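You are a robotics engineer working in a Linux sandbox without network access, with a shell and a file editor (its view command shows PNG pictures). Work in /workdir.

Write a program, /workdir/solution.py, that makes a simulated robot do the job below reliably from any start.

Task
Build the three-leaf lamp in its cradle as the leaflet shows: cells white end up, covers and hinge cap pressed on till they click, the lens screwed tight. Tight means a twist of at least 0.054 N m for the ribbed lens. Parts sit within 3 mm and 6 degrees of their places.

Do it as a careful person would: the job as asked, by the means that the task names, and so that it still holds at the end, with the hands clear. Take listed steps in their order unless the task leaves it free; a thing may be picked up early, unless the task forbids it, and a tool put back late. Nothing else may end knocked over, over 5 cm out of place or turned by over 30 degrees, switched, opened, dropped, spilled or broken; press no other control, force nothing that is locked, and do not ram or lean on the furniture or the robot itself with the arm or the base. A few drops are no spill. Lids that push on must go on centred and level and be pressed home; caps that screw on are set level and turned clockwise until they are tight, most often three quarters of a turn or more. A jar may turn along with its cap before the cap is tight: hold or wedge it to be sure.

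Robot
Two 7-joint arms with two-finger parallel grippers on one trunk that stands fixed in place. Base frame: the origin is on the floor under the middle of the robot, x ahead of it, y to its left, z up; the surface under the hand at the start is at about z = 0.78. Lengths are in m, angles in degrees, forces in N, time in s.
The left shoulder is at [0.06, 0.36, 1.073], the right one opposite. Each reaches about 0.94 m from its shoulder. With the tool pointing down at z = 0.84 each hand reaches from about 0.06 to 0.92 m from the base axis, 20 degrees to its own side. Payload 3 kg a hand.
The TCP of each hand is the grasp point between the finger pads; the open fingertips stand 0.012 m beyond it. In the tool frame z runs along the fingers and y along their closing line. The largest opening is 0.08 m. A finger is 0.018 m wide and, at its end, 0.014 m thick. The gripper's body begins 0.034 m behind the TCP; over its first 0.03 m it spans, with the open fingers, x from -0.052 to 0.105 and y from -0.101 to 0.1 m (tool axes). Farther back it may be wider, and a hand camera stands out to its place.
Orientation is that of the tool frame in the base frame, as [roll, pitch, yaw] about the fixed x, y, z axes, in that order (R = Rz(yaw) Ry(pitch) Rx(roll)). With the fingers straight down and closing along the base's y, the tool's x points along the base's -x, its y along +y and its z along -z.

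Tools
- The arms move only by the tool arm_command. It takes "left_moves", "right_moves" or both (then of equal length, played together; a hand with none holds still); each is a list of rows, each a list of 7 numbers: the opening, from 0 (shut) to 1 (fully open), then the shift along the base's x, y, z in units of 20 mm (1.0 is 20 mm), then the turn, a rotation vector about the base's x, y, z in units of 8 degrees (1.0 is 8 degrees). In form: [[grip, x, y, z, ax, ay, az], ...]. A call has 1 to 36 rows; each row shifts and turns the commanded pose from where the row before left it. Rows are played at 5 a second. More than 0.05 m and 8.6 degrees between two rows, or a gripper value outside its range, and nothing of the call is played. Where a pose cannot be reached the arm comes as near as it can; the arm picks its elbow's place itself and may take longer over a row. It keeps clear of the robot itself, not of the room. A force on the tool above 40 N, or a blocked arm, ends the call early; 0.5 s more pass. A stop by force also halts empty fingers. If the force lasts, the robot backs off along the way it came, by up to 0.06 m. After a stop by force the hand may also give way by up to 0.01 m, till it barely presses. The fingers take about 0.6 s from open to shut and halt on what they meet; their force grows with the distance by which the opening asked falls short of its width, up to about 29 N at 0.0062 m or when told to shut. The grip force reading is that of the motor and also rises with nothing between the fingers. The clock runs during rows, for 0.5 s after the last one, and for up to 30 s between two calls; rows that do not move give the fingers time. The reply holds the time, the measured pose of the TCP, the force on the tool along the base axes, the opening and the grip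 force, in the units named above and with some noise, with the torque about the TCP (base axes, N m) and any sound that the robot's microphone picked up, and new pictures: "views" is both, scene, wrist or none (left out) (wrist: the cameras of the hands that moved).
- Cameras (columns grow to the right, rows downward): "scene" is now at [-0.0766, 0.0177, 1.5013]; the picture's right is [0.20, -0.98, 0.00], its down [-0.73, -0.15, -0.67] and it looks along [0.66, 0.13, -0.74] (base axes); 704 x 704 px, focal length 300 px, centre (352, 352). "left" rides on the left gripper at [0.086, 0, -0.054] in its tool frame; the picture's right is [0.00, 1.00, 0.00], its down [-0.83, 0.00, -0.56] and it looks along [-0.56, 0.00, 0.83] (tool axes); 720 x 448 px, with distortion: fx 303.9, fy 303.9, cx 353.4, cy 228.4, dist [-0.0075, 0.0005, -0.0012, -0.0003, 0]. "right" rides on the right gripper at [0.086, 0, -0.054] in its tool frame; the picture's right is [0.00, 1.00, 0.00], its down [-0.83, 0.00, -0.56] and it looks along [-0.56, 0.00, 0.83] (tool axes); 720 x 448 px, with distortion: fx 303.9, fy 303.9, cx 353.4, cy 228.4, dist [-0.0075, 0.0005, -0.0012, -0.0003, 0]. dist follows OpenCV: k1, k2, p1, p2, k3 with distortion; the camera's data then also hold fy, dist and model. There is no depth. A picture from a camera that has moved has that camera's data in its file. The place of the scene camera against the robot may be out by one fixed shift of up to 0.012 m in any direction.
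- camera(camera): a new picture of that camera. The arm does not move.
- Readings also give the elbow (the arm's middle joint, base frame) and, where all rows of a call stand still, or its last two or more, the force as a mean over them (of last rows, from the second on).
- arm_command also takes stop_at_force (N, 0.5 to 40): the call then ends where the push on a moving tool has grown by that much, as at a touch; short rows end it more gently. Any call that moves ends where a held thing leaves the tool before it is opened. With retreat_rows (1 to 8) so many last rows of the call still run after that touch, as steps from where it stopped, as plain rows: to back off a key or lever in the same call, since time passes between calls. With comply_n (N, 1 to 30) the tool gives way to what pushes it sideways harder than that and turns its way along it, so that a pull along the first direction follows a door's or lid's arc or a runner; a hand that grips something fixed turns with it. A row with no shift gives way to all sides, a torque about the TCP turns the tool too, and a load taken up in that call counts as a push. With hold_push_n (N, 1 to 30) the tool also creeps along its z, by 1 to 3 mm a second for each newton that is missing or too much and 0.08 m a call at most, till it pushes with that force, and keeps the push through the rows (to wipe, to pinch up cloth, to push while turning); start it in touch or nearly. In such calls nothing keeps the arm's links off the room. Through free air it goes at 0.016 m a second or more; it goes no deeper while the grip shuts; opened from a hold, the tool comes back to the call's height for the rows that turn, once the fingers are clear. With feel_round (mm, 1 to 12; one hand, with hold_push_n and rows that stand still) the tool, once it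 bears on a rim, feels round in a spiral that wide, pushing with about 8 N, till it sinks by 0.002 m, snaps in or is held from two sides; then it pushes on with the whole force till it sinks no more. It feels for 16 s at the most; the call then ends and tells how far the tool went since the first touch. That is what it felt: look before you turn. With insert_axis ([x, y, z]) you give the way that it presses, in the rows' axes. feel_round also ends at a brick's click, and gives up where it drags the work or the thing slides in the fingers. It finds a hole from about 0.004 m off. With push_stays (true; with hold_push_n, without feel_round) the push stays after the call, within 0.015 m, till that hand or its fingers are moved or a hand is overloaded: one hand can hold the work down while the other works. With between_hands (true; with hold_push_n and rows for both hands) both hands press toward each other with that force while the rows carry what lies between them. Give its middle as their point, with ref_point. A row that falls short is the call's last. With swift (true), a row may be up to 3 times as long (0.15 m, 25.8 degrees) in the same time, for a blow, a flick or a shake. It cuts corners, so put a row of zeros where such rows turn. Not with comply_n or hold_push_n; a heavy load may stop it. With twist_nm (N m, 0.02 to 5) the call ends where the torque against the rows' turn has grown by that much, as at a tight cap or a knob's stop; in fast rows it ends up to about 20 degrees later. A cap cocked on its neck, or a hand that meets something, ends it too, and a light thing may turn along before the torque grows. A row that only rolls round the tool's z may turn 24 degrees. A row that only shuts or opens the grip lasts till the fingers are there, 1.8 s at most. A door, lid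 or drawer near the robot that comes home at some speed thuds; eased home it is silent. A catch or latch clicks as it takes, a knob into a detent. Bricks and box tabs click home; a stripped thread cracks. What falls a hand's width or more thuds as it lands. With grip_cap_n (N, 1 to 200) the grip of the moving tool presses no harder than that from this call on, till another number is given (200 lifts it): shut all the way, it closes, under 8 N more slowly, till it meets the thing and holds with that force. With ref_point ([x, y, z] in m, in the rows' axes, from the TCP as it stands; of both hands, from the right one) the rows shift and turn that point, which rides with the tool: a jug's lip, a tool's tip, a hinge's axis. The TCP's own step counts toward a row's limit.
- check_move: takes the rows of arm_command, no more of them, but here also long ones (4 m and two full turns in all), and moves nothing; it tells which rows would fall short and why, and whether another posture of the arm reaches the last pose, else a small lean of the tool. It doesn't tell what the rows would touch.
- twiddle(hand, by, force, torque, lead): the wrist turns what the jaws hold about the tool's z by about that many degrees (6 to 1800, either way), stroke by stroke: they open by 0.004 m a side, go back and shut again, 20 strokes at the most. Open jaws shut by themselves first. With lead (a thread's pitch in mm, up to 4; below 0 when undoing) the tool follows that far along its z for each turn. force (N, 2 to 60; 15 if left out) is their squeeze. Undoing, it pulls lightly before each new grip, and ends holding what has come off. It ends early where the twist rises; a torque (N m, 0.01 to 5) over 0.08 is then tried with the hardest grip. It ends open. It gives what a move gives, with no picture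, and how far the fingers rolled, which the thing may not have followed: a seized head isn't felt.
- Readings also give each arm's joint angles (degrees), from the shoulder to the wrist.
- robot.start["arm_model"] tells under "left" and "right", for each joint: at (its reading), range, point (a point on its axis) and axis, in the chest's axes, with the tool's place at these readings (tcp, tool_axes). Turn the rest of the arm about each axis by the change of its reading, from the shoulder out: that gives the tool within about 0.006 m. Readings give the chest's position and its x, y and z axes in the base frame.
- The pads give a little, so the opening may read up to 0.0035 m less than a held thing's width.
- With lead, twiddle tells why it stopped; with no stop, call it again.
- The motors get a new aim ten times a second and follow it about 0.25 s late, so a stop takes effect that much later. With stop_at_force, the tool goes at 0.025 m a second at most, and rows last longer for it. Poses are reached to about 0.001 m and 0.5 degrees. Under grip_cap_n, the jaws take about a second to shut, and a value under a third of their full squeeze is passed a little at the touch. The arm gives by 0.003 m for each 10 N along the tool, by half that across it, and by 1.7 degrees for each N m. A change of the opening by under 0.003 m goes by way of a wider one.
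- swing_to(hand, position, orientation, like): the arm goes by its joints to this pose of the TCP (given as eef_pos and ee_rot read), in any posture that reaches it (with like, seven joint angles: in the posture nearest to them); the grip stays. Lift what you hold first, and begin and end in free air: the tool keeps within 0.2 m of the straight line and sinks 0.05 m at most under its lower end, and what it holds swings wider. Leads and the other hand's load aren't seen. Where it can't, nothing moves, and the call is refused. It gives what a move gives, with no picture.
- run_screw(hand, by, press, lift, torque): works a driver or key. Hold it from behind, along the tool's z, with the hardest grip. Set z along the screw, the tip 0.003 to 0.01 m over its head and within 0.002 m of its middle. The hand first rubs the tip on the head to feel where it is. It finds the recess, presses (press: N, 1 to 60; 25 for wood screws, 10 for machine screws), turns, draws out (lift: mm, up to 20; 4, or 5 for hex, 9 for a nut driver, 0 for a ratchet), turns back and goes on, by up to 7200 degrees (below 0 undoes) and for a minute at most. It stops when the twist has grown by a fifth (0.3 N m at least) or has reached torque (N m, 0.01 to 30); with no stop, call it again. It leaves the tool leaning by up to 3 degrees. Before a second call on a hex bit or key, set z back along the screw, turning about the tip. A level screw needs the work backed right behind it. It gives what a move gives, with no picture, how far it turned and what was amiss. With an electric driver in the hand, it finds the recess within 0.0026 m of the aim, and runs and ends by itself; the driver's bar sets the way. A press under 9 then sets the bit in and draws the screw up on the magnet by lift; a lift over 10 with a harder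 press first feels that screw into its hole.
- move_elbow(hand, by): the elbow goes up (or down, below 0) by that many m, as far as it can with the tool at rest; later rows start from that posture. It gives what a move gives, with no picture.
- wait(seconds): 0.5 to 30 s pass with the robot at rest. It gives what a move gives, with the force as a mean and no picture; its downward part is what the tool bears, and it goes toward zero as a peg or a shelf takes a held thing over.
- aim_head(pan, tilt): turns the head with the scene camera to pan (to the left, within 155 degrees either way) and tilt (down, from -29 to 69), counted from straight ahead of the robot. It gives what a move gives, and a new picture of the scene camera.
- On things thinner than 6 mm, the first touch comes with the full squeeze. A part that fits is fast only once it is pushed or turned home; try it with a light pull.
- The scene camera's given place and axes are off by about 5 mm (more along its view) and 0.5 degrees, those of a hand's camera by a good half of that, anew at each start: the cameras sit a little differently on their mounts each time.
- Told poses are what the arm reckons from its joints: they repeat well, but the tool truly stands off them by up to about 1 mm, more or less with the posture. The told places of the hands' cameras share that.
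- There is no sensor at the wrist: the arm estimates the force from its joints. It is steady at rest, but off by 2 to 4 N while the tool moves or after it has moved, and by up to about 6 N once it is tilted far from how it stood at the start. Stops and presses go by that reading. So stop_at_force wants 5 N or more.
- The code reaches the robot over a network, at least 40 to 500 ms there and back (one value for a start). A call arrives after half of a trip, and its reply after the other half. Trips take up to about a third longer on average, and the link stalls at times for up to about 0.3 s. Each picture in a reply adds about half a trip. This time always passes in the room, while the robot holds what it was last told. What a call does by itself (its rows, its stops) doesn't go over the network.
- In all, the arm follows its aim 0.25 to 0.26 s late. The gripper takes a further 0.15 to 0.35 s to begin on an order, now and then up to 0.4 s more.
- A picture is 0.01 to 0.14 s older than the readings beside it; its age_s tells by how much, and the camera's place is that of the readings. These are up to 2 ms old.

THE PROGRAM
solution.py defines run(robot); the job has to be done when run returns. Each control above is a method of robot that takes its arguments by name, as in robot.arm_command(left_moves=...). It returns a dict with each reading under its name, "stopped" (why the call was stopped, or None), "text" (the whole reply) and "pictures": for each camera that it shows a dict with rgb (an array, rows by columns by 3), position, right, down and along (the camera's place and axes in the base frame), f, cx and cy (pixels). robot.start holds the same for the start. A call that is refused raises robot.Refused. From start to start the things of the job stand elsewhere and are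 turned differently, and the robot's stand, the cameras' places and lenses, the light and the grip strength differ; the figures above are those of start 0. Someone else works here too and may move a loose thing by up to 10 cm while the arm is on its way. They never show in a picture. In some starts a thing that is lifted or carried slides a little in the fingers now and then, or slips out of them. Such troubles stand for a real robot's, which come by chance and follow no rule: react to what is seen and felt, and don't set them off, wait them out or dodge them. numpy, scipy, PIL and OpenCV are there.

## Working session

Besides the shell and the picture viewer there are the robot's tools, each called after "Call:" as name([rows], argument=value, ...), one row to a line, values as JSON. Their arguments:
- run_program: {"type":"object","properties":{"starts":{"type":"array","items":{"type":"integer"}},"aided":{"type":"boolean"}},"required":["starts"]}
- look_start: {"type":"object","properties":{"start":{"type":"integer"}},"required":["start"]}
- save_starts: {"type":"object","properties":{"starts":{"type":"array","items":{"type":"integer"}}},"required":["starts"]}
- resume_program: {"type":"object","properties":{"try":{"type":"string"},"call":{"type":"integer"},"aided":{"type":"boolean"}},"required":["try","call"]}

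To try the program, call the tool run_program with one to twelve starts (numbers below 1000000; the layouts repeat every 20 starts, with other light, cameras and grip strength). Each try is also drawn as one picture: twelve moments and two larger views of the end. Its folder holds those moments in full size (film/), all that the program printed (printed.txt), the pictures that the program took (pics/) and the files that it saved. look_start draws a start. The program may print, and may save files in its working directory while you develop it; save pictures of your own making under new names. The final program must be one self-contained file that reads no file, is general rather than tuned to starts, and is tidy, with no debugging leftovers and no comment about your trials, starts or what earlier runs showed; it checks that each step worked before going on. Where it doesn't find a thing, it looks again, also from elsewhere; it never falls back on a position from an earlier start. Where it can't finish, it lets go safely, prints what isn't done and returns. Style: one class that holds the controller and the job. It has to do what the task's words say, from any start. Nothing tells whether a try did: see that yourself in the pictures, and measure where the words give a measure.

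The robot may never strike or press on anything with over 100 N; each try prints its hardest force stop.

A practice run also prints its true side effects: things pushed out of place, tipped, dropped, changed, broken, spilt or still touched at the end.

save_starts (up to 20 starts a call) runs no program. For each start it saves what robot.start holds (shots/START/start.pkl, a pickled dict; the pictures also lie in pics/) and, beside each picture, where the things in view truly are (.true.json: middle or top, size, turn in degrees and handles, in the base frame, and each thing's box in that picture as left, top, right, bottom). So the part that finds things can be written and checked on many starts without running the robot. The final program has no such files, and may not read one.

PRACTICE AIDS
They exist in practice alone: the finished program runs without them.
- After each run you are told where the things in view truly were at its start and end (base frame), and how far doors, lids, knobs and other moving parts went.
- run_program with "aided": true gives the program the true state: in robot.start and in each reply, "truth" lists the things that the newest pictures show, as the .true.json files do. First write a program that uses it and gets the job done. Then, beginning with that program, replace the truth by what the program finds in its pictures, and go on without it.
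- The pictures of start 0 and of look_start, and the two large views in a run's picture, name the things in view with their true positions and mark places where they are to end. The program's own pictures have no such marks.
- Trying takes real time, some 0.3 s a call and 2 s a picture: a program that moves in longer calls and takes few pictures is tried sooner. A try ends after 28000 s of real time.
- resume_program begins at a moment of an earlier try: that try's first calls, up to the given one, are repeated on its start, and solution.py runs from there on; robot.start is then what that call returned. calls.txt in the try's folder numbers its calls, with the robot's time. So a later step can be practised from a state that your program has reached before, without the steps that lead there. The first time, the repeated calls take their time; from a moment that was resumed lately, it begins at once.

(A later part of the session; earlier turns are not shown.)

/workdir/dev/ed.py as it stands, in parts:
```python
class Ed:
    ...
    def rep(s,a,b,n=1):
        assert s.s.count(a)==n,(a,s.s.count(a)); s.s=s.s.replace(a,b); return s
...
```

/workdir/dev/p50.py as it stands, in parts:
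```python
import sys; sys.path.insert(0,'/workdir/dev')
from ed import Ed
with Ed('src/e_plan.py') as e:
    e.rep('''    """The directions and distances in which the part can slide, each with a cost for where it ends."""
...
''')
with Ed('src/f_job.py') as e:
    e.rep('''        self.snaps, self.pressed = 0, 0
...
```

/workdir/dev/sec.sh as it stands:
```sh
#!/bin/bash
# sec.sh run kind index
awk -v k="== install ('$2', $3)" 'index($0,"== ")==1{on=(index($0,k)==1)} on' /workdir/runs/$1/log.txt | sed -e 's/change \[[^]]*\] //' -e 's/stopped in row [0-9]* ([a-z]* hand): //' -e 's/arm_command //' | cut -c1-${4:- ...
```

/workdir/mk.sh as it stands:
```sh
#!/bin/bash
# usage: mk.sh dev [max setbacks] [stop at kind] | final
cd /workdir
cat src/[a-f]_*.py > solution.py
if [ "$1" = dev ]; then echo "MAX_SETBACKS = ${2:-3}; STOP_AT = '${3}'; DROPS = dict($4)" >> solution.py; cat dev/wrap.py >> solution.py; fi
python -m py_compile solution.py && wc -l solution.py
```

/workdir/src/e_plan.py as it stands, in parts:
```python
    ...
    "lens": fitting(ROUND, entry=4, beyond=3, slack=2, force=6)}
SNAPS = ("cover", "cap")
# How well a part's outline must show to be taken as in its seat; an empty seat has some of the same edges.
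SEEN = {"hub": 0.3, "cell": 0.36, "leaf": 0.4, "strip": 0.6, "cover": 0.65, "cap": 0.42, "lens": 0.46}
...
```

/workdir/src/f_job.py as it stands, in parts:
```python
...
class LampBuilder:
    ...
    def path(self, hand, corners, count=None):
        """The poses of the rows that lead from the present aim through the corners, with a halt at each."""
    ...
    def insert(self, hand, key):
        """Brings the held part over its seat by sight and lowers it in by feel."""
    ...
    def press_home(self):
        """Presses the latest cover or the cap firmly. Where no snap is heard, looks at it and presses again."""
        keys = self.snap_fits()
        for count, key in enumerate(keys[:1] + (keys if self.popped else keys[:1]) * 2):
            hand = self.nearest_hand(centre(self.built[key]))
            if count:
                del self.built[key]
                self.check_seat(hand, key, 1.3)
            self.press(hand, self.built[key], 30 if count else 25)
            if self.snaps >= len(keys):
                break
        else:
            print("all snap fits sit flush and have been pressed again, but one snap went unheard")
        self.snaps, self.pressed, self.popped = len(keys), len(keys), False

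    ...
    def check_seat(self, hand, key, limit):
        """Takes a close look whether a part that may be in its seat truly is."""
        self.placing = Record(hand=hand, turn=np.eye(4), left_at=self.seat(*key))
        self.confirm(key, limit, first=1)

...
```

Call:
run_program(starts=[96,97,98,99], aided=true)

```text
start 96: the program ran to its end; ended at 984 s after 595 calls; force stops 0; side effects: none; picture: runs/047_start96/film.png
truly, at the start (base frame, m): orange hub middle [0.589, 0.21, 0.825], turned -70.0 degrees; purple cell middle [0.469, 0.415, 0.787], turned 179.0 degrees; grey leaf middle [0.447, 0.315, 0.794], turned 90.0 degrees; light strip middle [0.447, -0.205, 0.8], turned -90.0 degrees; purple cell middle [0.453, 0.2, 0.813], turned -90.0 degrees; grey leaf middle [0.525, 0.315, 0.794], turned 90.0 degrees; light strip middle [0.525, -0.205, 0.8], turned -90.0 degrees; purple cell middle [0.453, 0.155, 0.813], turned -90.0 degrees; grey leaf middle [0.609, 0.387, 0.794], turned 72.0 degrees; light strip middle [0.603, -0.205, 0.8], turned -90.0 degrees; opal cover middle [0.419, -0.358, 0.794], turned -33.0 degrees; opal cover middle [0.53, -0.389, 0.793], turned -113.0 degrees; opal cover middle [0.63, -0.367, 0.794], turned -35.0 degrees; orange hinge cap middle [0.593, 0.096, 0.801], turned -90.0 degrees; ribbed lens middle [0.593, -0.092, 0.801], turned -90.0 degrees; lamp leaflet middle [0.774, 0.021, 0.913], turned -90.0 degrees
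truly, at the end (base frame, m): orange hub middle [0.498, 0.006, 0.833], turned 29.0 degrees; grey leaf middle [0.581, -0.001, 0.863], turned -1.0 degrees; grey leaf middle [0.462, 0.07, 0.863], turned 120.0 degrees; grey leaf middle [0.461, -0.068, 0.863], turned -120.0 degrees; opal cover middle [0.587, -0.001, 0.872], turned 0.0 degrees; opal cover middle [0.458, -0.073, 0.872], turned -120.0 degrees; opal cover middle [0.459, 0.075, 0.872], turned 120.0 degrees; orange hinge cap middle [0.502, 0.0, 0.881], turned -80.0 degrees; ribbed lens middle [0.502, 0.001, 0.901], turned -89.0 degrees; battery middle [0.438, -0.63, 0.793], turned -4.0 degrees; driver board middle [0.459, -0.65, 0.786], turned to -0.0 degrees (shut 0.0, open 170.0); driver board middle [0.512, -0.632, 0.786], turned to -0.0 degrees (shut 0.0, open 170.0); battery middle [0.537, -0.654, 0.793], turned 174.0 degrees; battery middle [0.601, -0.63, 0.793], turned 3.0 degrees; driver board middle [0.577, -0.652, 0.786], turned to 0.0 degrees (shut 0.0, open 170.0); driver board middle [0.432, -0.748, 0.786], turned to -0.0 degrees (shut 0.0, open 170.0)
truly, parts that move: battery lead turns from 0 (shut) to 110 (open) degrees: -0 at the start, -0 to -0 on the way, -0 at the end; green press button slides from 0 (shut) to 5 (open) mm: -0 at the start, -0 to -0 on the way, -0 at the end; driver board turns from 0 (shut) to 170 (open) degrees: -0 at the start, -0 to -0 on the way, -0 at the end; driver board turns from 0 (shut) to 170 (open) degrees: -0 at the start, -0 to -0 on the way, -0 at the end; driver board turns from 0 (shut) to 170 (open) degrees: -0 at the start, -0 to -0 on the way, -0 at the end; driver board turns from 0 (shut) to 170 (open) degrees: 0 at the start, 0 to 0 on the way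, 0 at the end; driver board turns from 0 (shut) to 170 (open) degrees: -0 at the start, -0 to -0 on the way, -0 at the end
setback: the leaf is not where it was
setback: the strip does not sit right
setback: the fingers did not shut on the strip as they should
the lamp is built

start 97: the program ran to its end; ended at 995 s after 570 calls; force stops 0; side effects: none; picture: runs/047_start97/film.png
truly, at the start (base frame, m): orange hub middle [0.593, 0.227, 0.825], turned -4.0 degrees; purple cell middle [0.662, 0.27, 0.813], turned -85.0 degrees; grey leaf middle [0.608, 0.356, 0.791], turned -165.0 degrees; light strip middle [0.597, -0.255, 0.8], turned -90.0 degrees; purple cell middle [0.603, 0.15, 0.813], turned -90.0 degrees; grey leaf middle [0.865, 0.293, 0.787], turned 116.0 degrees; light strip middle [0.675, -0.255, 0.8], turned -90.0 degrees; purple cell middle [0.82, -0.029, 0.801], turned -58.0 degrees; grey leaf middle [0.728, 0.392, 0.786], turned 11.0 degrees; light strip middle [0.753, -0.255, 0.8], turned -90.0 degrees; opal cover middle [0.563, -0.44, 0.793], turned 119.0 degrees; opal cover middle [0.754, -0.457, 0.791], turned -108.0 degrees; opal cover middle [0.543, -0.233, 0.791], turned 96.0 degrees; orange hinge cap middle [0.743, 0.046, 0.801], turned -90.0 degrees; ribbed lens middle [0.743, -0.142, 0.801], turned -90.0 degrees; lamp cradle middle [0.672, -0.05, 0.825], turned -90.0 degrees
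truly, at the end (base frame, m): orange hub middle [0.648, -0.044, 0.833], turned 30.0 degrees; grey leaf middle [0.611, -0.118, 0.863], turned -120.0 degrees; grey leaf middle [0.612, 0.019, 0.863], turned 120.0 degrees; grey leaf middle [0.731, -0.05, 0.863], turned -1.0 degrees; opal cover middle [0.609, 0.025, 0.872], turned 120.0 degrees; opal cover middle [0.608, -0.124, 0.872], turned -120.0 degrees; opal cover middle [0.738, -0.051, 0.872], turned -1.0 degrees; orange hinge cap middle [0.651, -0.05, 0.881], turned -22.0 degrees; ribbed lens middle [0.651, -0.05, 0.901], turned -96.0 degrees; battery middle [0.588, -0.681, 0.793], turned -4.0 degrees; driver board middle [0.609, -0.7, 0.786], turned to -0.0 degrees (shut 0.0, open 170.0)
truly, parts that move: battery lead turns from 0 (shut) to 110 (open) degrees: -0 at the start, -0 to -0 on the way, 0 at the end; green press button slides from 0 (shut) to 5 (open) mm: -0 at the start, -0 to -0 on the way, -0 at the end; driver board turns from 0 (shut) to 170 (open) degrees: -0 at the start, -0 to -0 on the way, -0 at the end
setback: the hub leans in its socket
the lamp is built

start 98: the program ran to its end; ended at 1054 s after 579 calls; force stops 0; side effects: none; picture: runs/047_start98/film.png
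truly, at the start (base frame, m): orange hub middle [0.639, 0.36, 0.825], turned -70.0 degrees; purple cell middle [0.488, 0.383, 0.813], turned 164.0 degrees; grey leaf middle [0.474, 0.528, 0.794], turned -77.0 degrees; light strip middle [0.497, -0.055, 0.8], turned -90.0 degrees; purple cell middle [0.503, 0.35, 0.813], turned -90.0 degrees; grey leaf middle [0.575, 0.466, 0.794], turned 90.0 degrees; light strip middle [0.575, -0.055, 0.8], turned -90.0 degrees; purple cell middle [0.559, 0.291, 0.813], turned 95.0 degrees; grey leaf middle [0.656, 0.538, 0.793], turned -112.0 degrees; light strip middle [0.653, -0.055, 0.8], turned -90.0 degrees; opal cover middle [0.438, -0.092, 0.788], turned 88.0 degrees; opal cover middle [0.548, -0.249, 0.792], turned 127.0 degrees; opal cover middle [0.64, -0.251, 0.792], turned 93.0 degrees; orange hinge cap middle [0.643, 0.246, 0.801], turned -90.0 degrees; ribbed lens middle [0.739, -0.212, 0.793], turned 29.0 degrees; lamp cradle middle [0.572, 0.15, 0.825], turned -90.0 degrees
truly, at the end (base frame, m): orange hub middle [0.548, 0.156, 0.833], turned 29.0 degrees; grey leaf middle [0.631, 0.15, 0.863], turned 0.0 degrees; grey leaf middle [0.512, 0.22, 0.863], turned 121.0 degrees; grey leaf middle [0.511, 0.082, 0.863], turned -120.0 degrees; opal cover middle [0.637, 0.15, 0.872], turned 0.0 degrees; opal cover middle [0.509, 0.225, 0.872], turned 120.0 degrees; opal cover middle [0.508, 0.077, 0.872], turned 61.0 degrees; orange hinge cap middle [0.551, 0.151, 0.881], turned -112.0 degrees; ribbed lens middle [0.551, 0.151, 0.901], turned 126.0 degrees; battery middle [0.488, -0.48, 0.793], turned -4.0 degrees; driver board middle [0.509, -0.5, 0.786], turned to -0.0 degrees (shut 0.0, open 170.0); driver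 board middle [0.482, -0.598, 0.786], turned to -0.0 degrees (shut 0.0, open 170.0); battery middle [0.509, -0.616, 0.793], turned -173.0 degrees; battery middle [0.563, -0.592, 0.793], turned 9.0 degrees; driver board middle [0.562, -0.482, 0.786], turned to -0.0 degrees (shut 0.0, open 170.0); battery middle [0.587, -0.504, 0.793], turned 174.0 degrees
truly, parts that move: battery lead turns from 0 (shut) to 110 (open) degrees: -0 at the start, -0 to -0 on the way, -0 at the end; green press button slides from 0 (shut) to 5 (open) mm: -0 at the start, -0 to -0 on the way, -0 at the end; driver board turns from 0 (shut) to 170 (open) degrees: -0 at the start, -0 to -0 on the way, -0 at the end; driver board turns from 0 (shut) to 170 (open) degrees: -0 at the start, -0 to -0 on the way, -0 at the end; driver board turns from 0 (shut) to 170 (open) degrees: -0 at the start, -0 to -0 on the way, -0 at the end; driver board turns from 0 (shut) to 170 (open) degrees: -0 at the start, -0 to -0 on the way, -0 at the end
setback: the hub leans in its socket
setback: the strip does not sit right
the lamp is built

start 99: the program ran to its end; ended at 917 s after 585 calls; force stops 0; side effects: none; picture: runs/047_start99/film.png
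truly, at the start (base frame, m): orange hub middle [0.822, 0.226, 0.805], turned -88.0 degrees; purple cell middle [0.553, 0.195, 0.813], turned -90.0 degrees; grey leaf middle [0.539, 0.323, 0.794], turned -153.0 degrees; light strip middle [0.547, -0.255, 0.8], turned -90.0 degrees; purple cell middle [0.553, 0.15, 0.813], turned -90.0 degrees; grey leaf middle [0.625, 0.265, 0.794], turned 90.0 degrees; light strip middle [0.625, -0.255, 0.8], turned -90.0 degrees; purple cell middle [0.553, 0.105, 0.813], turned -90.0 degrees; grey leaf middle [0.732, 0.347, 0.792], turned 43.0 degrees; light strip middle [0.703, -0.255, 0.8], turned -90.0 degrees; opal cover middle [0.582, -0.418, 0.794], turned 69.0 degrees; opal cover middle [0.795, -0.405, 0.787], turned -61.0 degrees; opal cover middle [0.711, -0.356, 0.794], turned 90.0 degrees; orange hinge cap middle [0.693, 0.046, 0.801], turned -90.0 degrees; ribbed lens middle [0.693, -0.142, 0.801], turned -90.0 degrees; lamp cradle middle [0.622, -0.05, 0.825], turned -90.0 degrees
truly, at the end (base frame, m): orange hub middle [0.598, -0.056, 0.834], turned 151.0 degrees; grey leaf middle [0.561, -0.118, 0.863], turned -120.0 degrees; grey leaf middle [0.561, 0.019, 0.863], turned 120.0 degrees; grey leaf middle [0.681, -0.05, 0.863], turned 0.0 degrees; opal cover middle [0.687, -0.05, 0.872], turned 0.0 degrees; opal cover middle [0.558, -0.124, 0.872], turned 60.0 degrees; opal cover middle [0.558, 0.025, 0.872], turned 119.0 degrees; orange hinge cap middle [0.601, -0.05, 0.881], turned -86.0 degrees; ribbed lens middle [0.601, -0.05, 0.901], turned -111.0 degrees; battery middle [0.538, -0.68, 0.793], turned -4.0 degrees; driver board middle [0.559, -0.7, 0.786], turned to -0.0 degrees (shut 0.0, open 170.0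); driver board middle [0.612, -0.682, 0.786], turned to -0.0 degrees (shut 0.0, open 170.0)
truly, parts that move: battery lead turns from 0 (shut) to 110 (open) degrees: -0 at the start, -0 to -0 on the way, -0 at the end; green press button slides from 0 (shut) to 5 (open) mm: -0 at the start, -0 to -0 on the way, -0 at the end; driver board turns from 0 (shut) to 170 (open) degrees: -0 at the start, -0 to -0 on the way, -0 at the end; driver board turns from 0 (shut) to 170 (open) degrees: -0 at the start, -0 to -0 on the way, -0 at the end; driver board turns from 0 (shut) to 170 (open) degrees: -0 at the start, -0 to -0 on the way, -0 at the end
setback: the hub leans in its socket
the lamp is built
```

```bash
cd /workdir; python dev/sum.py 047 | cut -c1-600; for d in runs/047_*; do grep -A1 "AFTER" $d/log.txt | grep inspect | sed -E 's/e-t.*//' | cut -c1-120; grep -E "traced|settle" $d/log.txt | cut -c1-150;  awk '/^== install \(.cap/{f=1} /^== press_home/{if(f)exit} f' $d/log.txt | grep -E "hub v" | cut -c1-100; done
```

```text
047_start96 ['hub,0:8 held', 'cell,0:hand over', 'leaf,0:8 held', 'leaf,1:28 held', 'leaf,2:SETBACK the leaf is not where it was call 272 v 103', 'strip,1:SETBACK the strip does not sit right call 351 v 129', 'strip,1:SETBACK the fingers did not shut on the strip as they should', 'cover,1:13 held', 'cover,2:8 held'] S_S_S__S | rolled ['710.0', '2.0'] | worst misfit 3.8 18.4 merit 0.54 end call 595 t 983.8 cpu 169
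047_start97 ['hub,0:8 held', 'cell,2:set down', 'cell,2:hand over', 'leaf,0:11 held', 'leaf,1:SETBACK the hub leans in its socket call 232 v 80', 'leaf,1:set down', 'leaf,2:15 held', 'cover,2:8 held'] S_S_S__S | rolled ['722.0', '2.0'] | worst misfit 1.8 1.2 merit 0.55 end call 570 t 995.3 cpu 165
047_start98 ['hub,0:12 held', 'leaf,0:13 held', 'leaf,1:SETBACK the hub leans in its socket call 210 v 80', 'leaf,1:set down', 'leaf,2:10 held', 'strip,2:SETBACK the strip does not sit right call 377 v 134', 'cover,1:8 held', 'cover,2:8 held'] S_S_S__S | rolled ['673.0', '2.0'] | worst misfit 3.4 11.6 merit 0.53 end call 579 t 1053.5 cpu 127
047_start99 ['hub,0:hand over', 'hub,0:14 held', 'cell,0:8 held', 'cell,1:10 held', 'leaf,0:SETBACK the hub leans in its socket call 201 v 75', 'leaf,0:set down', 'leaf,1:16 held', 'leaf,2:14 held', 'cover,0:8 held'] S_S_S__S | rolled ['672.0', '2.0'] | worst misfit 1.3 0.8 merit 0.60 end call 585 t 917.3 cpu 132
  inspect v187 0.97 (0.1 -0.9 1.0 | yaw -0.5 tilt 1.0) misfit 1.3 1.4 
  inspect v198 0.61 (0.1 0.3 0.1 | yaw 0.2 tilt 0.1) misfit 0.4 0.2 
   hub v192 [0.3 0.1 0.4] e-t [-0.2  0.2  0.6] y30.0 t0
  inspect v168 0.97 (-0.9 -0.5 0.5 | yaw 0.6 tilt 0.5) misfit 1.4 0.7 
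  inspect v179 0.65 (0.0 -0.0 -0.2 | yaw -0.1 tilt 0.5) misfit 0.2 0.1 
  settle [-2.3 -0.7 -1.3]
   settled [ 0.1 -0.2 -0.2] e-t [0.8 0.6 1.4] y30.0 t0
   hub v173 [-0.3  0.2  0.9] e-t [0.3 0.  1.4] y31.0 t0
  inspect v176 0.94 (0.1 0.6 0.7 | yaw 1.0 tilt 1.7) misfit 1.3 1.4 
  inspect v187 0.60 (-0.5 -0.1 0.0 | yaw 0.1 tilt 0.5) misfit 0.8 0.4 
  settle [-2.4 -0.4 -2.2]
   settled [0.3 0.  0.2] e-t [-0.   0.5  1.1] y30.0 t0
   hub v181 [0.1 0.5 0.3] e-t [ 0.2 -0.2  0.9] y30.0 t0
  inspect v183 0.97 (-0.4 0.6 0.2 | yaw 0.0 tilt 0.4) misfit 0.8 0.4 
  inspect v194 0.67 (0.2 -0.2 -0.1 | yaw 0.1 tilt 0.4) misfit 0.5 0.2 
  settle [0.1 3.2 1.8]
   settled [ 0.   0.1 -0.2] e-t [0.2 0.1 0.8] y150.0 t0
   hub v188 [-0.3  0.1  0.2] e-t [-0.2 -0.4  0.7] y150.0 t0
```

```bash
cd /workdir && python - <<'EOF'
import sys; sys.path.insert(0,'/workdir/dev')
from ed import Ed
with Ed('src/e_plan.py') as e:
    e.rep('''SNAPS = ("cover", "cap")
''','''# The snap fits, and how proud each may seem to stand once it has been pressed home.
SNAPS = {"cover": 2, "cap": 1.3}
''')
with Ed('src/f_job.py') as e:
    e.rep("self.check_seat(hand, key, 1.3)","self.check_seat(hand, key, SNAPS[key[0]])")
EOF
./dev/sec.sh 047_start96 strip 1 190 | grep -v "held v" | head -40; ./dev/sec.sh 047_start96 leaf 1 150 | grep -E "ERR|#|hub v|inspect" | head -30
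```

```text
== install ('strip', 1) call 323 t 504.7 cpu 125 v 119 snaps 0
  located v121 strip 1.15 flat (525.7 -204.9 797.0 | yaw 90.1 tilt 0.0) e-t [ 0.7  0.1 -0.4] y-90.0 t0
  plan direct right cost 6.26 grip [-0.   0.   4.8] [ 0.  0. -1.] cam -1.0 twist [0. 0. 0.] w 30 open 44 drop 20 cpu 1
   #332 right [ 524.5 -204.3  802.2] F [0.0, -1.4, 1.3] w 0.0437 stop: None heard: None
  grasp v122 (525.1 -204.8 797.7 | yaw 90.1 tilt 0.1) e-t [0.1 0.2 0.3] y-90.0 t0 width 28.9
  ERR [-1.6  1.6] 2
   #342 right [458.3  76.7 883.6] F [0.3, -1.4, 1.9] w 0.0289 stop: None heard: None
  inspect v127 0.94 (1.6 -2.1 11.0 | yaw 1.0 tilt 12.9) misfit 3.5 18.0 e-t [-0.1 -0.4  1.2] y-59.0 t16 bias [ 0.3  0.  -0.1] hub [0.4 0.2 0.2]
  inspect v129 0.96 (1.5 -2.3 10.9 | yaw 0.9 tilt 15.2) misfit 3.8 18.4 e-t [-0.3 -0.4  0.9] y-59.0 t16 bias [0.  0.1 0.2] hub [ 0.5 -0.   0.4]
  SETBACK the strip does not sit right call 351 v 129
== install ('strip', 1) call 353 t 546.5 cpu 130 v 129 snaps 0
  located v131 strip 1.06  (458.6 76.4 870.9 | yaw 121.1 tilt 17.0) e-t [-0.9 -0.2  1.4] y-59.0 t16
  plan direct left cost 8.40 grip [-0.  -0.  13.8] [ 0.  0. -1.] cam -0.0 twist [0. 0. 0.] w 8 open 22 drop 0 cpu 0
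   #363 left [457.6  74.2 883. ] F [0.8, -0.4, -0.2] w 0.0224 stop: F heard: None
  grasp v132 (459.1 76.0 871.1 | yaw 121.0 tilt 15.4) e-t [-0.3 -0.5  1.6] y-59.0 t16 width 0.0
  SETBACK the fingers did not shut on the strip as they should call 364 v 132
== install ('strip', 1) call 366 t 572.8 cpu 132 v 132 snaps 0
  located v134 strip 1.01  (458.3 72.7 860.2 | yaw 120.2 tilt 3.0) e-t [-0.8  0.7  0.8] y-60.0 t0
  plan direct left cost 8.88 grip [ 0.   0.  13.8] [-0. -0. -1.] cam 0.0 twist [0. 0. 0.] w 8 open 22 drop 0 cpu 1
   #375 left [458.7  72.8 873.6] F [0.0, -0.6, 0.3] w 0.0221 stop: F heard: None
  grasp v135 (458.6 72.6 860.1 | yaw 120.3 tilt 0.7) e-t [-0.4  0.6  0.7] y-60.0 t0 width 7.0
   #385 left [458.5  72.1 873.7] F [-0.4, -0.6, 1.8] w 0.007 stop: F heard: None
  inspect v140 0.94 (0.3 -0.5 0.4 | yaw -0.0 tilt 0.1) misfit 0.6 0.4 e-t [-0.4  0.   0.6] y120.0 t0 bias [-0.4  0.4 -0.8] hub [ 0.3  0.2 -0.3]
   #187 left [525.2 321.8 801.9] F [1.8, 1.7, 1.3] w 0.054 stop: None heard: None
  ERR [ 0.4 -1.3] 2
   hub v68 [ 0.  -0.2  0.7] e-t [ 0.6 -0.6  0.6] y31.0 t0
   #204 left [457.4  72.2 876.9] F [-1.2, -0.2, 1.0] w 0.0394 stop: F heard: None
   hub v75 [ 0.1 -0.2 -0.2] e-t [0.9 0.3 0.6] y30.0 t0
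   #221 left [457.8  72.  877.3] F [0.1, 0.2, -1.1] w 0.0394 stop: F heard: None
   hub v83 [ 0.4 -0.2 -0.3] e-t [-0.1  0.1  0.6] y30.0 t0
   #238 left [459.4  71.8 874.4] F [-0.6, -0.1, -1.7] w 0.0394 stop: F heard: None
   hub v91 [0.6 0.2 0.5] e-t [ 0.   0.1 -0.4] y30.0 t0
   #249 left [458.7  71.8 877.6] F [-2.8, 0.7, 1.2] w 0.0394 stop: F heard: None
   hub v96 [-0.4  0.1 -0. ] e-t [ 0.1 -0.5  0.6] y30.0 t1
   #260 left [459.4  72.3 870.3] F [-1.9, -1.3, 2.5] w 0.0394 stop: F heard: None
  inspect v100 0.76 (-0.9 0.1 -0.0 | yaw 0.7 tilt 0.4) misfit 1.3 0.2 e-t [ 0.1 -0.2  0.1] y120.0 t0 bias [ 0.   0.3 -0.3] hub [0.9 0.3 0.4]
```

```bash
cd /workdir && ./mk.sh dev 10 '' 'hub=0.15,cell=0.15,leaf=0.2,strip=0.25,cover=0.25,cap=0.5,lens=0.4,n=1,seed=5'
```

```text
2189 solution.py
```

Call:
run_program(starts=[26,29,30,31,32,33], aided=true)

```text
start 26: the program ran to its end; ended at 1864 s after 774 calls; force stops 0; side effects: none; picture: runs/048_start26/film.png
truly, at the start (base frame, m): orange hub middle [0.539, 0.36, 0.825], turned -70.0 degrees; purple cell middle [0.403, 0.395, 0.813], turned -90.0 degrees; grey leaf middle [0.416, 0.477, 0.794], turned -46.0 degrees; light strip middle [0.397, -0.055, 0.8], turned -90.0 degrees; purple cell middle [0.403, 0.35, 0.813], turned -90.0 degrees; grey leaf middle [0.425, 0.585, 0.786], turned -161.0 degrees; light strip middle [0.475, -0.055, 0.8], turned -90.0 degrees; purple cell middle [0.403, 0.305, 0.813], turned -90.0 degrees; grey leaf middle [0.667, 0.457, 0.787], turned 117.0 degrees; light strip middle [0.553, -0.055, 0.8], turned -90.0 degrees; opal cover middle [0.399, -0.288, 0.786], turned -157.0 degrees; opal cover middle [0.493, -0.156, 0.794], turned -2.0 degrees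; opal cover middle [0.607, -0.226, 0.791], turned 90.0 degrees; orange hinge cap middle [0.543, 0.246, 0.801], turned -90.0 degrees; ribbed lens middle [0.543, 0.058, 0.801], turned -90.0 degrees; press ram middle [0.826, -0.296, 1.079], slid to 0.0 (shut 0.0, open 0.105)
truly, at the end (base frame, m): orange hub middle [0.447, 0.157, 0.833], turned 30.0 degrees; grey leaf middle [0.531, 0.15, 0.863], turned -1.0 degrees; grey leaf middle [0.411, 0.083, 0.863], turned -120.0 degrees; grey leaf middle [0.411, 0.22, 0.863], turned 120.0 degrees; opal cover middle [0.537, 0.15, 0.872], turned -1.0 degrees; opal cover middle [0.408, 0.226, 0.872], turned 120.0 degrees; opal cover middle [0.407, 0.077, 0.872], turned 60.0 degrees; orange hinge cap middle [0.451, 0.151, 0.881], turned -87.0 degrees; ribbed lens middle [0.451, 0.151, 0.901], turned 162.0 degrees; battery middle [0.388, -0.481, 0.793], turned -4.0 degrees; driver board middle [0.409, -0.5, 0.786], turned to -0.0 degrees (shut 0.0, open 170.0); battery middle [0.487, -0.504, 0.793], turned 174.0 degrees; battery middle [0.463, -0.592, 0.793], turned 9.0 degrees; battery middle [0.409, -0.616, 0.793], turned -173.0 degrees; driver board middle [0.462, -0.482, 0.786], turned to -0.0 degrees (shut 0.0, open 170.0); driver board middle [0.381, -0.598, 0.786], turned to -0.0 degrees (shut 0.0, open 170.0)
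truly, parts that move: press ram slides from 0 (shut) to 105 (open) mm: 0 at the start, 0 to 0 on the way, 0 at the end; battery lead turns from 0 (shut) to 110 (open) degrees: -0 at the start, -0 to -0 on the way, -0 at the end; green press button slides from 0 (shut) to 5 (open) mm: -0 at the start, -0 to -0 on the way, -0 at the end; driver board turns from 0 (shut) to 170 (open) degrees: -0 at the start, -0 to -0 on the way, -0 at the end; driver board turns from 0 (shut) to 170 (open) degrees: -0 at the start, -0 to -0 on the way, -0 at the end; driver board turns from 0 (shut) to 170 (open) degrees: -0 at the start, -0 to -0 on the way, -0 at the end
setback: the cell slipped out of the fingers
setback: the leaf slipped out of the fingers
setback: the leaf is not where it was
setback: the leaf is not where it was
setback: the fingers met something on their way to the leaf
setback: the leaf is not where it was
setback: the fingers met something on their way to the leaf
setback: the leaf is not where it was
setback: the leaf slipped out of the fingers
setback: the strip slipped out of the fingers
setback: the strip slipped out of the fingers
setback: no good grip on the strip is to be had
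setback: the strip slipped out of the fingers
setback: the fingers did not shut on the cover as they should
setback: the cap slipped out of the fingers
setback: the lens slipped out of the fingers
the lamp is built

start 29: the program ran to its end; ended at 962 s after 533 calls; force stops 0; side effects: none; picture: runs/048_start29/film.png
truly, at the start (base frame, m): orange hub middle [0.739, 0.21, 0.825], turned -70.0 degrees; purple cell middle [0.689, 0.285, 0.813], turned -35.0 degrees; grey leaf middle [0.587, 0.386, 0.794], turned 138.0 degrees; light strip middle [0.597, -0.205, 0.8], turned -90.0 degrees; purple cell middle [0.603, 0.2, 0.813], turned -90.0 degrees; grey leaf middle [0.761, 0.397, 0.792], turned 32.0 degrees; light strip middle [0.675, -0.205, 0.8], turned -90.0 degrees; purple cell middle [0.603, 0.155, 0.813], turned -90.0 degrees; grey leaf middle [0.8, 0.314, 0.794], turned -9.0 degrees; light strip middle [0.753, -0.205, 0.8], turned -90.0 degrees; opal cover middle [0.597, -0.322, 0.794], turned -90.0 degrees; opal cover middle [0.773, -0.448, 0.786], turned -137.0 degrees; opal cover middle [0.696, -0.33, 0.794], turned -18.0 degrees; orange hinge cap middle [0.743, 0.096, 0.801], turned -90.0 degrees; ribbed lens middle [0.743, -0.092, 0.801], turned -90.0 degrees; lamp cradle middle [0.672, 0.0, 0.825], turned -90.0 degrees
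truly, at the end (base frame, m): orange hub middle [0.648, 0.006, 0.833], turned 29.0 degrees; grey leaf middle [0.611, -0.068, 0.863], turned -120.0 degrees; grey leaf middle [0.731, -0.001, 0.863], turned -1.0 degrees; grey leaf middle [0.612, 0.069, 0.863], turned 120.0 degrees; opal cover middle [0.738, -0.001, 0.872], turned 179.0 degrees; opal cover middle [0.608, -0.073, 0.872], turned -120.0 degrees; opal cover middle [0.609, 0.075, 0.872], turned 120.0 degrees; orange hinge cap middle [0.651, 0.0, 0.881], turned -70.0 degrees; ribbed lens middle [0.651, 0.0, 0.901], turned -114.0 degrees; battery middle [0.588, -0.63, 0.793], turned -4.0 degrees; driver board middle [0.609, -0.65, 0.786], turned to -0.0 degrees (shut 0.0, open 170.0); driver board middle [0.662, -0.632, 0.786], turned to -0.0 degrees (shut 0.0, open 170.0)
truly, parts that move: battery lead turns from 0 (shut) to 110 (open) degrees: -0 at the start, -0 to -0 on the way, 0 at the end; green press button slides from 0 (shut) to 5 (open) mm: -0 at the start, -0 to -0 on the way, -0 at the end; driver board turns from 0 (shut) to 170 (open) degrees: -0 at the start, -0 to -0 on the way, -0 at the end; driver board turns from 0 (shut) to 170 (open) degrees: -0 at the start, -0 to -0 on the way, -0 at the end
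setback: the leaf is not where it was
setback: the strip slipped out of the fingers
setback: the strip is not where it was
setback: the strip is not where it was
setback: the strip is not where it was
setback: the cap slipped out of the fingers
the lamp is built

start 30: the program ran to its end; ended at 475 s after 166 calls; force stops 0; side effects: none; picture: runs/048_start30/film.png
truly, at the start (base frame, m): orange hub middle [0.6, 0.154, 0.825], turned -107.0 degrees; purple cell middle [0.62, 0.258, 0.813], turned -143.0 degrees; grey leaf middle [0.466, 0.336, 0.794], turned -61.0 degrees; light strip middle [0.497, -0.255, 0.8], turned -90.0 degrees; purple cell middle [0.503, 0.15, 0.813], turned -90.0 degrees; grey leaf middle [0.575, 0.265, 0.794], turned 90.0 degrees; light strip middle [0.575, -0.255, 0.8], turned -90.0 degrees; purple cell middle [0.503, 0.105, 0.813], turned -90.0 degrees; grey leaf middle [0.697, 0.267, 0.794], turned 33.0 degrees; light strip middle [0.653, -0.255, 0.8], turned -90.0 degrees; opal cover middle [0.501, -0.442, 0.792], turned -32.0 degrees; opal cover middle [0.596, -0.443, 0.793], turned 68.0 degrees; opal cover middle [0.704, -0.444, 0.79], turned 8.0 degrees; orange hinge cap middle [0.643, 0.046, 0.801], turned -90.0 degrees; ribbed lens middle [0.643, -0.142, 0.801], turned -90.0 degrees; lamp cradle middle [0.572, -0.05, 0.825], turned -90.0 degrees
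truly, at the end (base frame, m): orange hub middle [0.547, -0.055, 0.834], turned 149.0 degrees; purple cell middle [0.535, -0.049, 0.857], turned 146.0 degrees; grey leaf middle [0.466, 0.336, 0.794], turned -61.0 degrees; light strip middle [0.497, -0.255, 0.8], turned -90.0 degrees; purple cell middle [0.578, -0.111, 0.795], turned -160.0 degrees; grey leaf middle [0.575, 0.265, 0.794], turned 90.0 degrees; light strip middle [0.575, -0.255, 0.8], turned -90.0 degrees; purple cell middle [0.557, -0.036, 0.857], turned -96.0 degrees; grey leaf middle [0.697, 0.267, 0.794], turned 33.0 degrees; light strip middle [0.653, -0.255, 0.8], turned -90.0 degrees; opal cover middle [0.501, -0.442, 0.792], turned -32.0 degrees; opal cover middle [0.596, -0.443, 0.793], turned 68.0 degrees; opal cover middle [0.704, -0.444, 0.79], turned 8.0 degrees; orange hinge cap middle [0.643, 0.046, 0.801], turned -90.0 degrees; ribbed lens middle [0.643, -0.142, 0.801], turned -90.0 degrees; battery middle [0.488, -0.681, 0.793], turned -4.0 degrees
truly, parts that move: green press button slides from 0 (shut) to 5 (open) mm: -0 at the start, -0 to -0 on the way, -0 at the end; battery lead turns from 0 (shut) to 110 (open) degrees: -0 at the start, -0 to -0 on the way, -0 at the end
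setback: the cell slipped out of the fingers
setback: no hand can get at the cell
setback: no hand can get at the cell
setback: no hand can get at the cell
setback: no hand can get at the cell
setback: no hand can get at the cell
setback: no hand can get at the cell
setback: no hand can get at the cell
not done: cell 3 of 3, leaf 1 of 3, leaf 2 of 3, leaf 3 of 3, strip 1 of 3, strip 2 of 3, strip 3 of 3, cover 1 of 3, cover 2 of 3, cover 3 of 3, cap 1 of 1, lens 1 of 1, screwing the lens tight

start 31: the program ran to its end; ended at 852 s after 493 calls; force stops 0; side effects: none; picture: runs/048_start31/film.png
truly, at the start (base frame, m): orange hub middle [0.589, 0.26, 0.825], turned -70.0 degrees; purple cell middle [0.401, 0.506, 0.805], turned -140.0 degrees; grey leaf middle [0.697, 0.472, 0.787], turned -7.0 degrees; light strip middle [0.447, -0.155, 0.8], turned -90.0 degrees; purple cell middle [0.453, 0.25, 0.813], turned -90.0 degrees; grey leaf middle [0.48, 0.397, 0.794], turned 98.0 degrees; light strip middle [0.525, -0.155, 0.8], turned -90.0 degrees; purple cell middle [0.488, 0.194, 0.813], turned 17.0 degrees; grey leaf middle [0.603, 0.365, 0.794], turned 90.0 degrees; light strip middle [0.603, -0.155, 0.8], turned -90.0 degrees; opal cover middle [0.486, -0.36, 0.791], turned 87.0 degrees; opal cover middle [0.672, -0.257, 0.791], turned -154.0 degrees; opal cover middle [0.652, -0.387, 0.786], turned 165.0 degrees; orange hinge cap middle [0.593, 0.146, 0.801], turned -90.0 degrees; ribbed lens middle [0.593, -0.042, 0.801], turned -90.0 degrees; lamp cradle middle [0.522, 0.05, 0.825], turned -90.0 degrees
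truly, at the end (base frame, m): orange hub middle [0.498, 0.055, 0.833], turned 31.0 degrees; grey leaf middle [0.461, -0.019, 0.863], turned -121.0 degrees; grey leaf middle [0.581, 0.049, 0.863], turned -1.0 degrees; grey leaf middle [0.462, 0.119, 0.863], turned 119.0 degrees; opal cover middle [0.458, -0.025, 0.872], turned 59.0 degrees; opal cover middle [0.459, 0.124, 0.872], turned -61.0 degrees; opal cover middle [0.587, 0.049, 0.872], turned 180.0 degrees; orange hinge cap middle [0.502, 0.049, 0.881], turned -29.0 degrees; ribbed lens middle [0.502, 0.049, 0.901], turned -118.0 degrees; battery middle [0.438, -0.58, 0.793], turned -4.0 degrees; driver board middle [0.459, -0.6, 0.786], turned to -0.0 degrees (shut 0.0, open 170.0); driver board middle [0.512, -0.582, 0.786], turned to -0.0 degrees (shut 0.0, open 170.0); battery middle [0.537, -0.604, 0.793], turned 174.0 degrees; driver board middle [0.432, -0.698, 0.786], turned to -0.0 degrees (shut 0.0, open 170.0); battery middle [0.459, -0.716, 0.793], turned -173.0 degrees; battery middle [0.513, -0.692, 0.793], turned 9.0 degrees
truly, parts that move: battery lead turns from 0 (shut) to 110 (open) degrees: -0 at the start, -0 to -0 on the way, -0 at the end; green press button slides from 0 (shut) to 5 (open) mm: -0 at the start, -0 to -0 on the way, -0 at the end; driver board turns from 0 (shut) to 170 (open) degrees: -0 at the start, -0 to -0 on the way, -0 at the end; driver board turns from 0 (shut) to 170 (open) degrees: -0 at the start, -0 to -0 on the way, -0 at the end; driver board turns from 0 (shut) to 170 (open) degrees: -0 at the start, -0 to -0 on the way, -0 at the end; driver board turns from 0 (shut) to 170 (open) degrees: -0 at the start, -0 to -0 on the way, -0 at the end
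setback: the leaf slipped out of the fingers
setback: the cover slipped out of the fingers
setback: the cap slipped out of the fingers
the lamp is built

start 32: the program ran to its end; ended at 848 s after 500 calls; force stops 0; side effects: none; picture: runs/048_start32/film.png
truly, at the start (base frame, m): orange hub middle [0.689, 0.21, 0.825], turned -70.0 degrees; purple cell middle [0.553, 0.245, 0.813], turned -90.0 degrees; grey leaf middle [0.515, 0.325, 0.794], turned 106.0 degrees; light strip middle [0.547, -0.205, 0.8], turned -90.0 degrees; purple cell middle [0.553, 0.2, 0.813], turned -90.0 degrees; grey leaf middle [0.625, 0.315, 0.794], turned 90.0 degrees; light strip middle [0.625, -0.205, 0.8], turned -90.0 degrees; purple cell middle [0.553, 0.155, 0.813], turned -90.0 degrees; grey leaf middle [0.814, 0.386, 0.787], turned -126.0 degrees; light strip middle [0.703, -0.205, 0.8], turned -90.0 degrees; opal cover middle [0.522, -0.395, 0.79], turned 178.0 degrees; opal cover middle [0.626, -0.288, 0.794], turned -179.0 degrees; opal cover middle [0.626, -0.403, 0.792], turned 119.0 degrees; orange hinge cap middle [0.693, 0.096, 0.801], turned -90.0 degrees; ribbed lens middle [0.799, -0.317, 0.793], turned -98.0 degrees; lamp cradle middle [0.622, 0.0, 0.825], turned -90.0 degrees
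truly, at the end (base frame, m): orange hub middle [0.598, 0.006, 0.833], turned 30.0 degrees; grey leaf middle [0.681, 0.0, 0.863], turned -1.0 degrees; grey leaf middle [0.561, -0.068, 0.863], turned -120.0 degrees; grey leaf middle [0.562, 0.07, 0.863], turned 120.0 degrees; opal cover middle [0.558, 0.075, 0.872], turned -60.0 degrees; opal cover middle [0.558, -0.073, 0.872], turned -120.0 degrees; opal cover middle [0.688, 0.0, 0.872], turned 0.0 degrees; orange hinge cap middle [0.601, 0.0, 0.881], turned -116.0 degrees; ribbed lens middle [0.601, 0.0, 0.901], turned -37.0 degrees; battery middle [0.538, -0.63, 0.793], turned -4.0 degrees; driver board middle [0.559, -0.65, 0.786], turned to -0.0 degrees (shut 0.0, open 170.0); driver board middle [0.612, -0.632, 0.786], turned to -0.0 degrees (shut 0.0, open 170.0); driver board middle [0.532, -0.748, 0.786], turned to -0.0 degrees (shut 0.0, open 170.0); battery middle [0.637, -0.654, 0.793], turned 174.0 degrees; battery middle [0.559, -0.766, 0.793], turned -173.0 degrees
truly, parts that move: battery lead turns from 0 (shut) to 110 (open) degrees: -0 at the start, -0 to -0 on the way, -0 at the end; green press button slides from 0 (shut) to 5 (open) mm: -0 at the start, -0 to -0 on the way, -0 at the end; driver board turns from 0 (shut) to 170 (open) degrees: -0 at the start, -0 to -0 on the way, -0 at the end; driver board turns from 0 (shut) to 170 (open) degrees: -0 at the start, -0 to -0 on the way, -0 at the end; driver board turns from 0 (shut) to 170 (open) degrees: -0 at the start, -0 to -0 on the way, -0 at the end; driver board turns from 0 (shut) to 170 (open) degrees: -0 at the start, -0 to -0 on the way, -0 at the end
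setback: the strip slipped out of the fingers
setback: the strip slipped out of the fingers
setback: the cap slipped out of the fingers
the lamp is built

start 33: the program ran to its end; ended at 989 s after 579 calls; force stops 0; side effects: none; picture: runs/048_start33/film.png
truly, at the start (base frame, m): orange hub middle [0.693, 0.359, 0.817], turned 119.0 degrees; purple cell middle [0.453, 0.245, 0.813], turned -90.0 degrees; grey leaf middle [0.411, 0.288, 0.794], turned -91.0 degrees; light strip middle [0.447, -0.205, 0.8], turned -90.0 degrees; purple cell middle [0.453, 0.2, 0.813], turned -90.0 degrees; grey leaf middle [0.502, 0.312, 0.794], turned 23.0 degrees; light strip middle [0.525, -0.205, 0.8], turned -90.0 degrees; purple cell middle [0.453, 0.155, 0.813], turned -90.0 degrees; grey leaf middle [0.603, 0.315, 0.794], turned 90.0 degrees; light strip middle [0.603, -0.205, 0.8], turned -90.0 degrees; opal cover middle [0.432, -0.304, 0.794], turned 2.0 degrees; opal cover middle [0.55, -0.368, 0.794], turned -1.0 degrees; opal cover middle [0.683, -0.362, 0.791], turned 160.0 degrees; orange hinge cap middle [0.593, 0.096, 0.801], turned -90.0 degrees; ribbed lens middle [0.593, -0.092, 0.801], turned -90.0 degrees; lamp cradle middle [0.522, 0.0, 0.825], turned -90.0 degrees
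truly, at the end (base frame, m): orange hub middle [0.497, -0.005, 0.833], turned 150.0 degrees; purple cell middle [0.486, 0.001, 0.857], turned -140.0 degrees; light strip middle [0.447, -0.205, 0.8], turned -90.0 degrees; purple cell middle [0.508, -0.012, 0.857], turned -75.0 degrees; grey leaf middle [0.581, 0.0, 0.863], turned 0.0 degrees; light strip middle [0.525, -0.205, 0.8], turned -90.0 degrees; purple cell middle [0.508, 0.013, 0.857], turned -107.0 degrees; grey leaf middle [0.461, 0.069, 0.863], turned 120.0 degrees; light strip middle [0.603, -0.205, 0.8], turned -90.0 degrees; opal cover middle [0.432, -0.304, 0.794], turned 2.0 degrees; opal cover middle [0.55, -0.368, 0.794], turned -1.0 degrees; opal cover middle [0.683, -0.362, 0.791], turned 160.0 degrees; orange hinge cap middle [0.593, 0.096, 0.801], turned -90.0 degrees; ribbed lens middle [0.593, -0.092, 0.801], turned -90.0 degrees; battery middle [0.438, -0.63, 0.793], turned -4.0 degrees; driver board middle [0.459, -0.65, 0.786], turned to -0.0 degrees (shut 0.0, open 170.0)
truly, parts that move: battery lead turns from 0 (shut) to 110 (open) degrees: -0 at the start, -0 to -0 on the way, -0 at the end; green press button slides from 0 (shut) to 5 (open) mm: -0 at the start, -0 to -0 on the way, -0 at the end; driver board turns from 0 (shut) to 170 (open) degrees: -0 at the start, -0 to -0 on the way, -0 at the end
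setback: the leaf slipped out of the fingers
setback: the leaf is not where it was
setback: the leaf is not where it was
setback: the leaf is not where it was
setback: the leaf slipped out of the fingers
setback: the leaf does not sit right
setback: no leaf is to be found
setback: no leaf is to be found
setback: no leaf is to be found
not done: leaf 3 of 3, strip 1 of 3, strip 2 of 3, strip 3 of 3, cover 1 of 3, cover 2 of 3, cover 3 of 3, cap 1 of 1, lens 1 of 1, screwing the lens tight
```

```bash
cd /workdir; f(){ ./dev/sec.sh $1 $2 $3 200 | grep -E "==|located|plan|grasp|SETBACK|FORCED|inspect|traced|drag|set down" | cut -c1-165; }; f 048_start33 leaf 2 | head -44; echo; f 048_start29 strip 0 | head -0; grep -B4 "strip is not where" runs/048_start29/log.txt | grep -E "located|plan|grasp" | cut -c1-165
```

```text
== install ('leaf', 2) call 201 t 302.8 cpu 75 v 70 snaps 0
  located v72 leaf 0.84  (432.6 230.2 796.7 | yaw 89.9 tilt 6.9) e-t [ 2.9 -0.5 -1.9] y-90.0 t36
  plan direct left cost 2.72 grip [-7.  -0.  14.5] [-0.  0. -1.] cam 1.0 twist [0. 0. 0.] w 40 open 54 drop 0 cpu 1
  grasp v73 (432.6 230.2 796.7 | yaw 89.9 tilt 6.9) e-t [ 2.9 -0.5 -1.9] y-90.0 t36 width 54.0
  SETBACK the leaf is not where it was call 208 v 73
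== install ('leaf', 2) call 210 t 315.8 cpu 77 v 73 snaps 0
  located v75 leaf 0.78  (433.9 230.2 794.8 | yaw 89.5 tilt 8.1) e-t [ 4.1 -0.5 -3.9] y-90.0 t36
  plan direct left cost 4.32 grip [-7.  -0.  14.5] [-0.  0. -1.] cam 1.0 twist [0. 0. 0.] w 40 open 54 drop 0 cpu 1
  grasp v76 (433.9 230.2 794.8 | yaw 89.5 tilt 8.1) e-t [ 4.1 -0.5 -3.9] y-90.0 t36 width 54.0
  SETBACK the leaf is not where it was call 217 v 76
== install ('leaf', 2) call 219 t 330.5 cpu 80 v 76 snaps 0
  located v78 leaf 0.80  (433.4 230.5 795.1 | yaw 90.1 tilt 7.7) e-t [ 3.6 -0.3 -3.4] y-90.0 t36
  plan direct left cost 4.17 grip [ 7. -0. 20.] [-0.  0. -1.] cam 1.0 twist [0. 0. 0.] w 40 open 54 drop 0 cpu 1
  grasp v79 (433.4 230.5 795.1 | yaw 90.1 tilt 7.7) e-t [ 3.6 -0.3 -3.4] y-90.0 t36 width 54.0
  SETBACK the leaf is not where it was call 226 v 79
== install ('leaf', 2) call 228 t 344.8 cpu 82 v 79 snaps 0
  located v81 leaf 0.78  (433.8 230.3 794.7 | yaw 89.9 tilt 8.1) e-t [ 3.9 -0.4 -3.8] y-90.0 t36
  plan direct left cost 4.56 grip [-10.8  -0.   16.8] [ 0.3  0.  -0.9] cam 0.9 twist [0. 0. 0.] w 40 open 54 drop 0 cpu 2
  grasp v82 (434.9 230.2 793.6 | yaw 89.8 tilt 8.6) e-t [ 5.  -0.5 -5. ] y-90.0 t36 width 38.4
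  SETBACK the leaf slipped out of the fingers call 251 v 87
== install ('leaf', 2) call 253 t 378.1 cpu 87 v 87 snaps 0
  inspect v88 0.08 (-0.2 0.1 0.1 | yaw -0.0 tilt 0.1) misfit 0.2 0.2 e-t [   0.5 -135.1   -0.4] y121.0 t1 bias [-0.3 -0.1 -0.5] hub [1.5 2.4 2.8]
  inspect v90 0.10 (0.3 -0.3 -0.1 | yaw 2.0 tilt 0.1) misfit 2.0 0.0 e-t [   0.8 -134.9   -0.5] y121.0 t1 bias [ 0.  -0.4 -0.3] hub [1.6 2.6 3. ]
  SETBACK the leaf does not sit right call 259 v 90
== install ('leaf', 2) call 261 t 390.3 cpu 89 v 90 snaps 0
  inspect v92 0.05 (0.2 -0.1 -0.3 | yaw 1.5 tilt 0.2) misfit 1.4 -0.2 e-t [  -0.6 -135.1   -0.7] y121.0 t1 bias [-0.7 -0.   0.4] hub [ 1.9  2.2 -0.7]
  traced ('leaf', 2) False []
  SETBACK no leaf is to be found call 371 v 138
== install ('leaf', 2) call 373 t 608.6 cpu 150 v 138 snaps 0
  inspect v140 0.05 (-0.4 -0.8 -0.1 | yaw -0.1 tilt 0.4) misfit 1.0 0.2 e-t [-118.8  -68.7    0.5] y0.0 t0 bias [-0.8  0.2  0.5] hub [-0.2  0.1  0.3]
  traced ('leaf', 2) False []
  SETBACK no leaf is to be found call 473 v 184
== install ('leaf', 2) call 475 t 798.1 cpu 199 v 184 snaps 0
  inspect v186 0.06 (-0.4 -0.7 -0.1 | yaw 0.1 tilt 0.6) misfit 1.0 0.4 e-t [-118.9  -68.7    0.5] y0.0 t0 bias [-0.5 -0.1  0.3] hub [-0.2  0.1  0.3]
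  traced ('leaf', 2) False []
  SETBACK no leaf is to be found call 576 v 230

  located v111 strip 0.56  (603.2 -78.3 874.3 | yaw 63.3 tilt 19.0) e-t [-84.7  68.9  80.7] y-97.0 t8
  plan direct right cost 9.03 grip [-0.  -0.  13.8] [ 0.  0. -1.] cam -0.0 twist [0. 0. 0.] w 8 open 22 drop 0 cpu 1
  grasp v112 (603.2 -78.3 874.3 | yaw 63.3 tilt 19.0) e-t [-84.7  68.9  80.7] y-97.0 t8 width 22.3
  located v114 strip 0.56  (602.9 -78.4 874.4 | yaw 62.3 tilt 19.8) e-t [-84.9  68.9  80.8] y-97.0 t8
  plan direct right cost 9.17 grip [ 0.   0.  13.8] [-0. -0. -1.] cam 0.0 twist [0. 0. 0.] w 8 open 22 drop 0 cpu 1
  grasp v115 (602.9 -78.4 874.4 | yaw 62.3 tilt 19.8) e-t [-84.9  68.9  80.8] y-97.0 t8 width 21.6
  located v117 strip 0.57  (603.2 -78.4 873.8 | yaw 62.6 tilt 19.4) e-t [-84.6  68.9  80.2] y-97.0 t8
  plan direct right cost 10.56 grip [-0.  -0.  13.8] [ 0.  0. -1.] cam -0.0 twist [0. 0. 0.] w 8 open 22 drop 0 cpu 1
  grasp v118 (603.2 -78.4 873.8 | yaw 62.6 tilt 19.4) e-t [-84.6  68.9  80.2] y-97.0 t8 width 22.3
```

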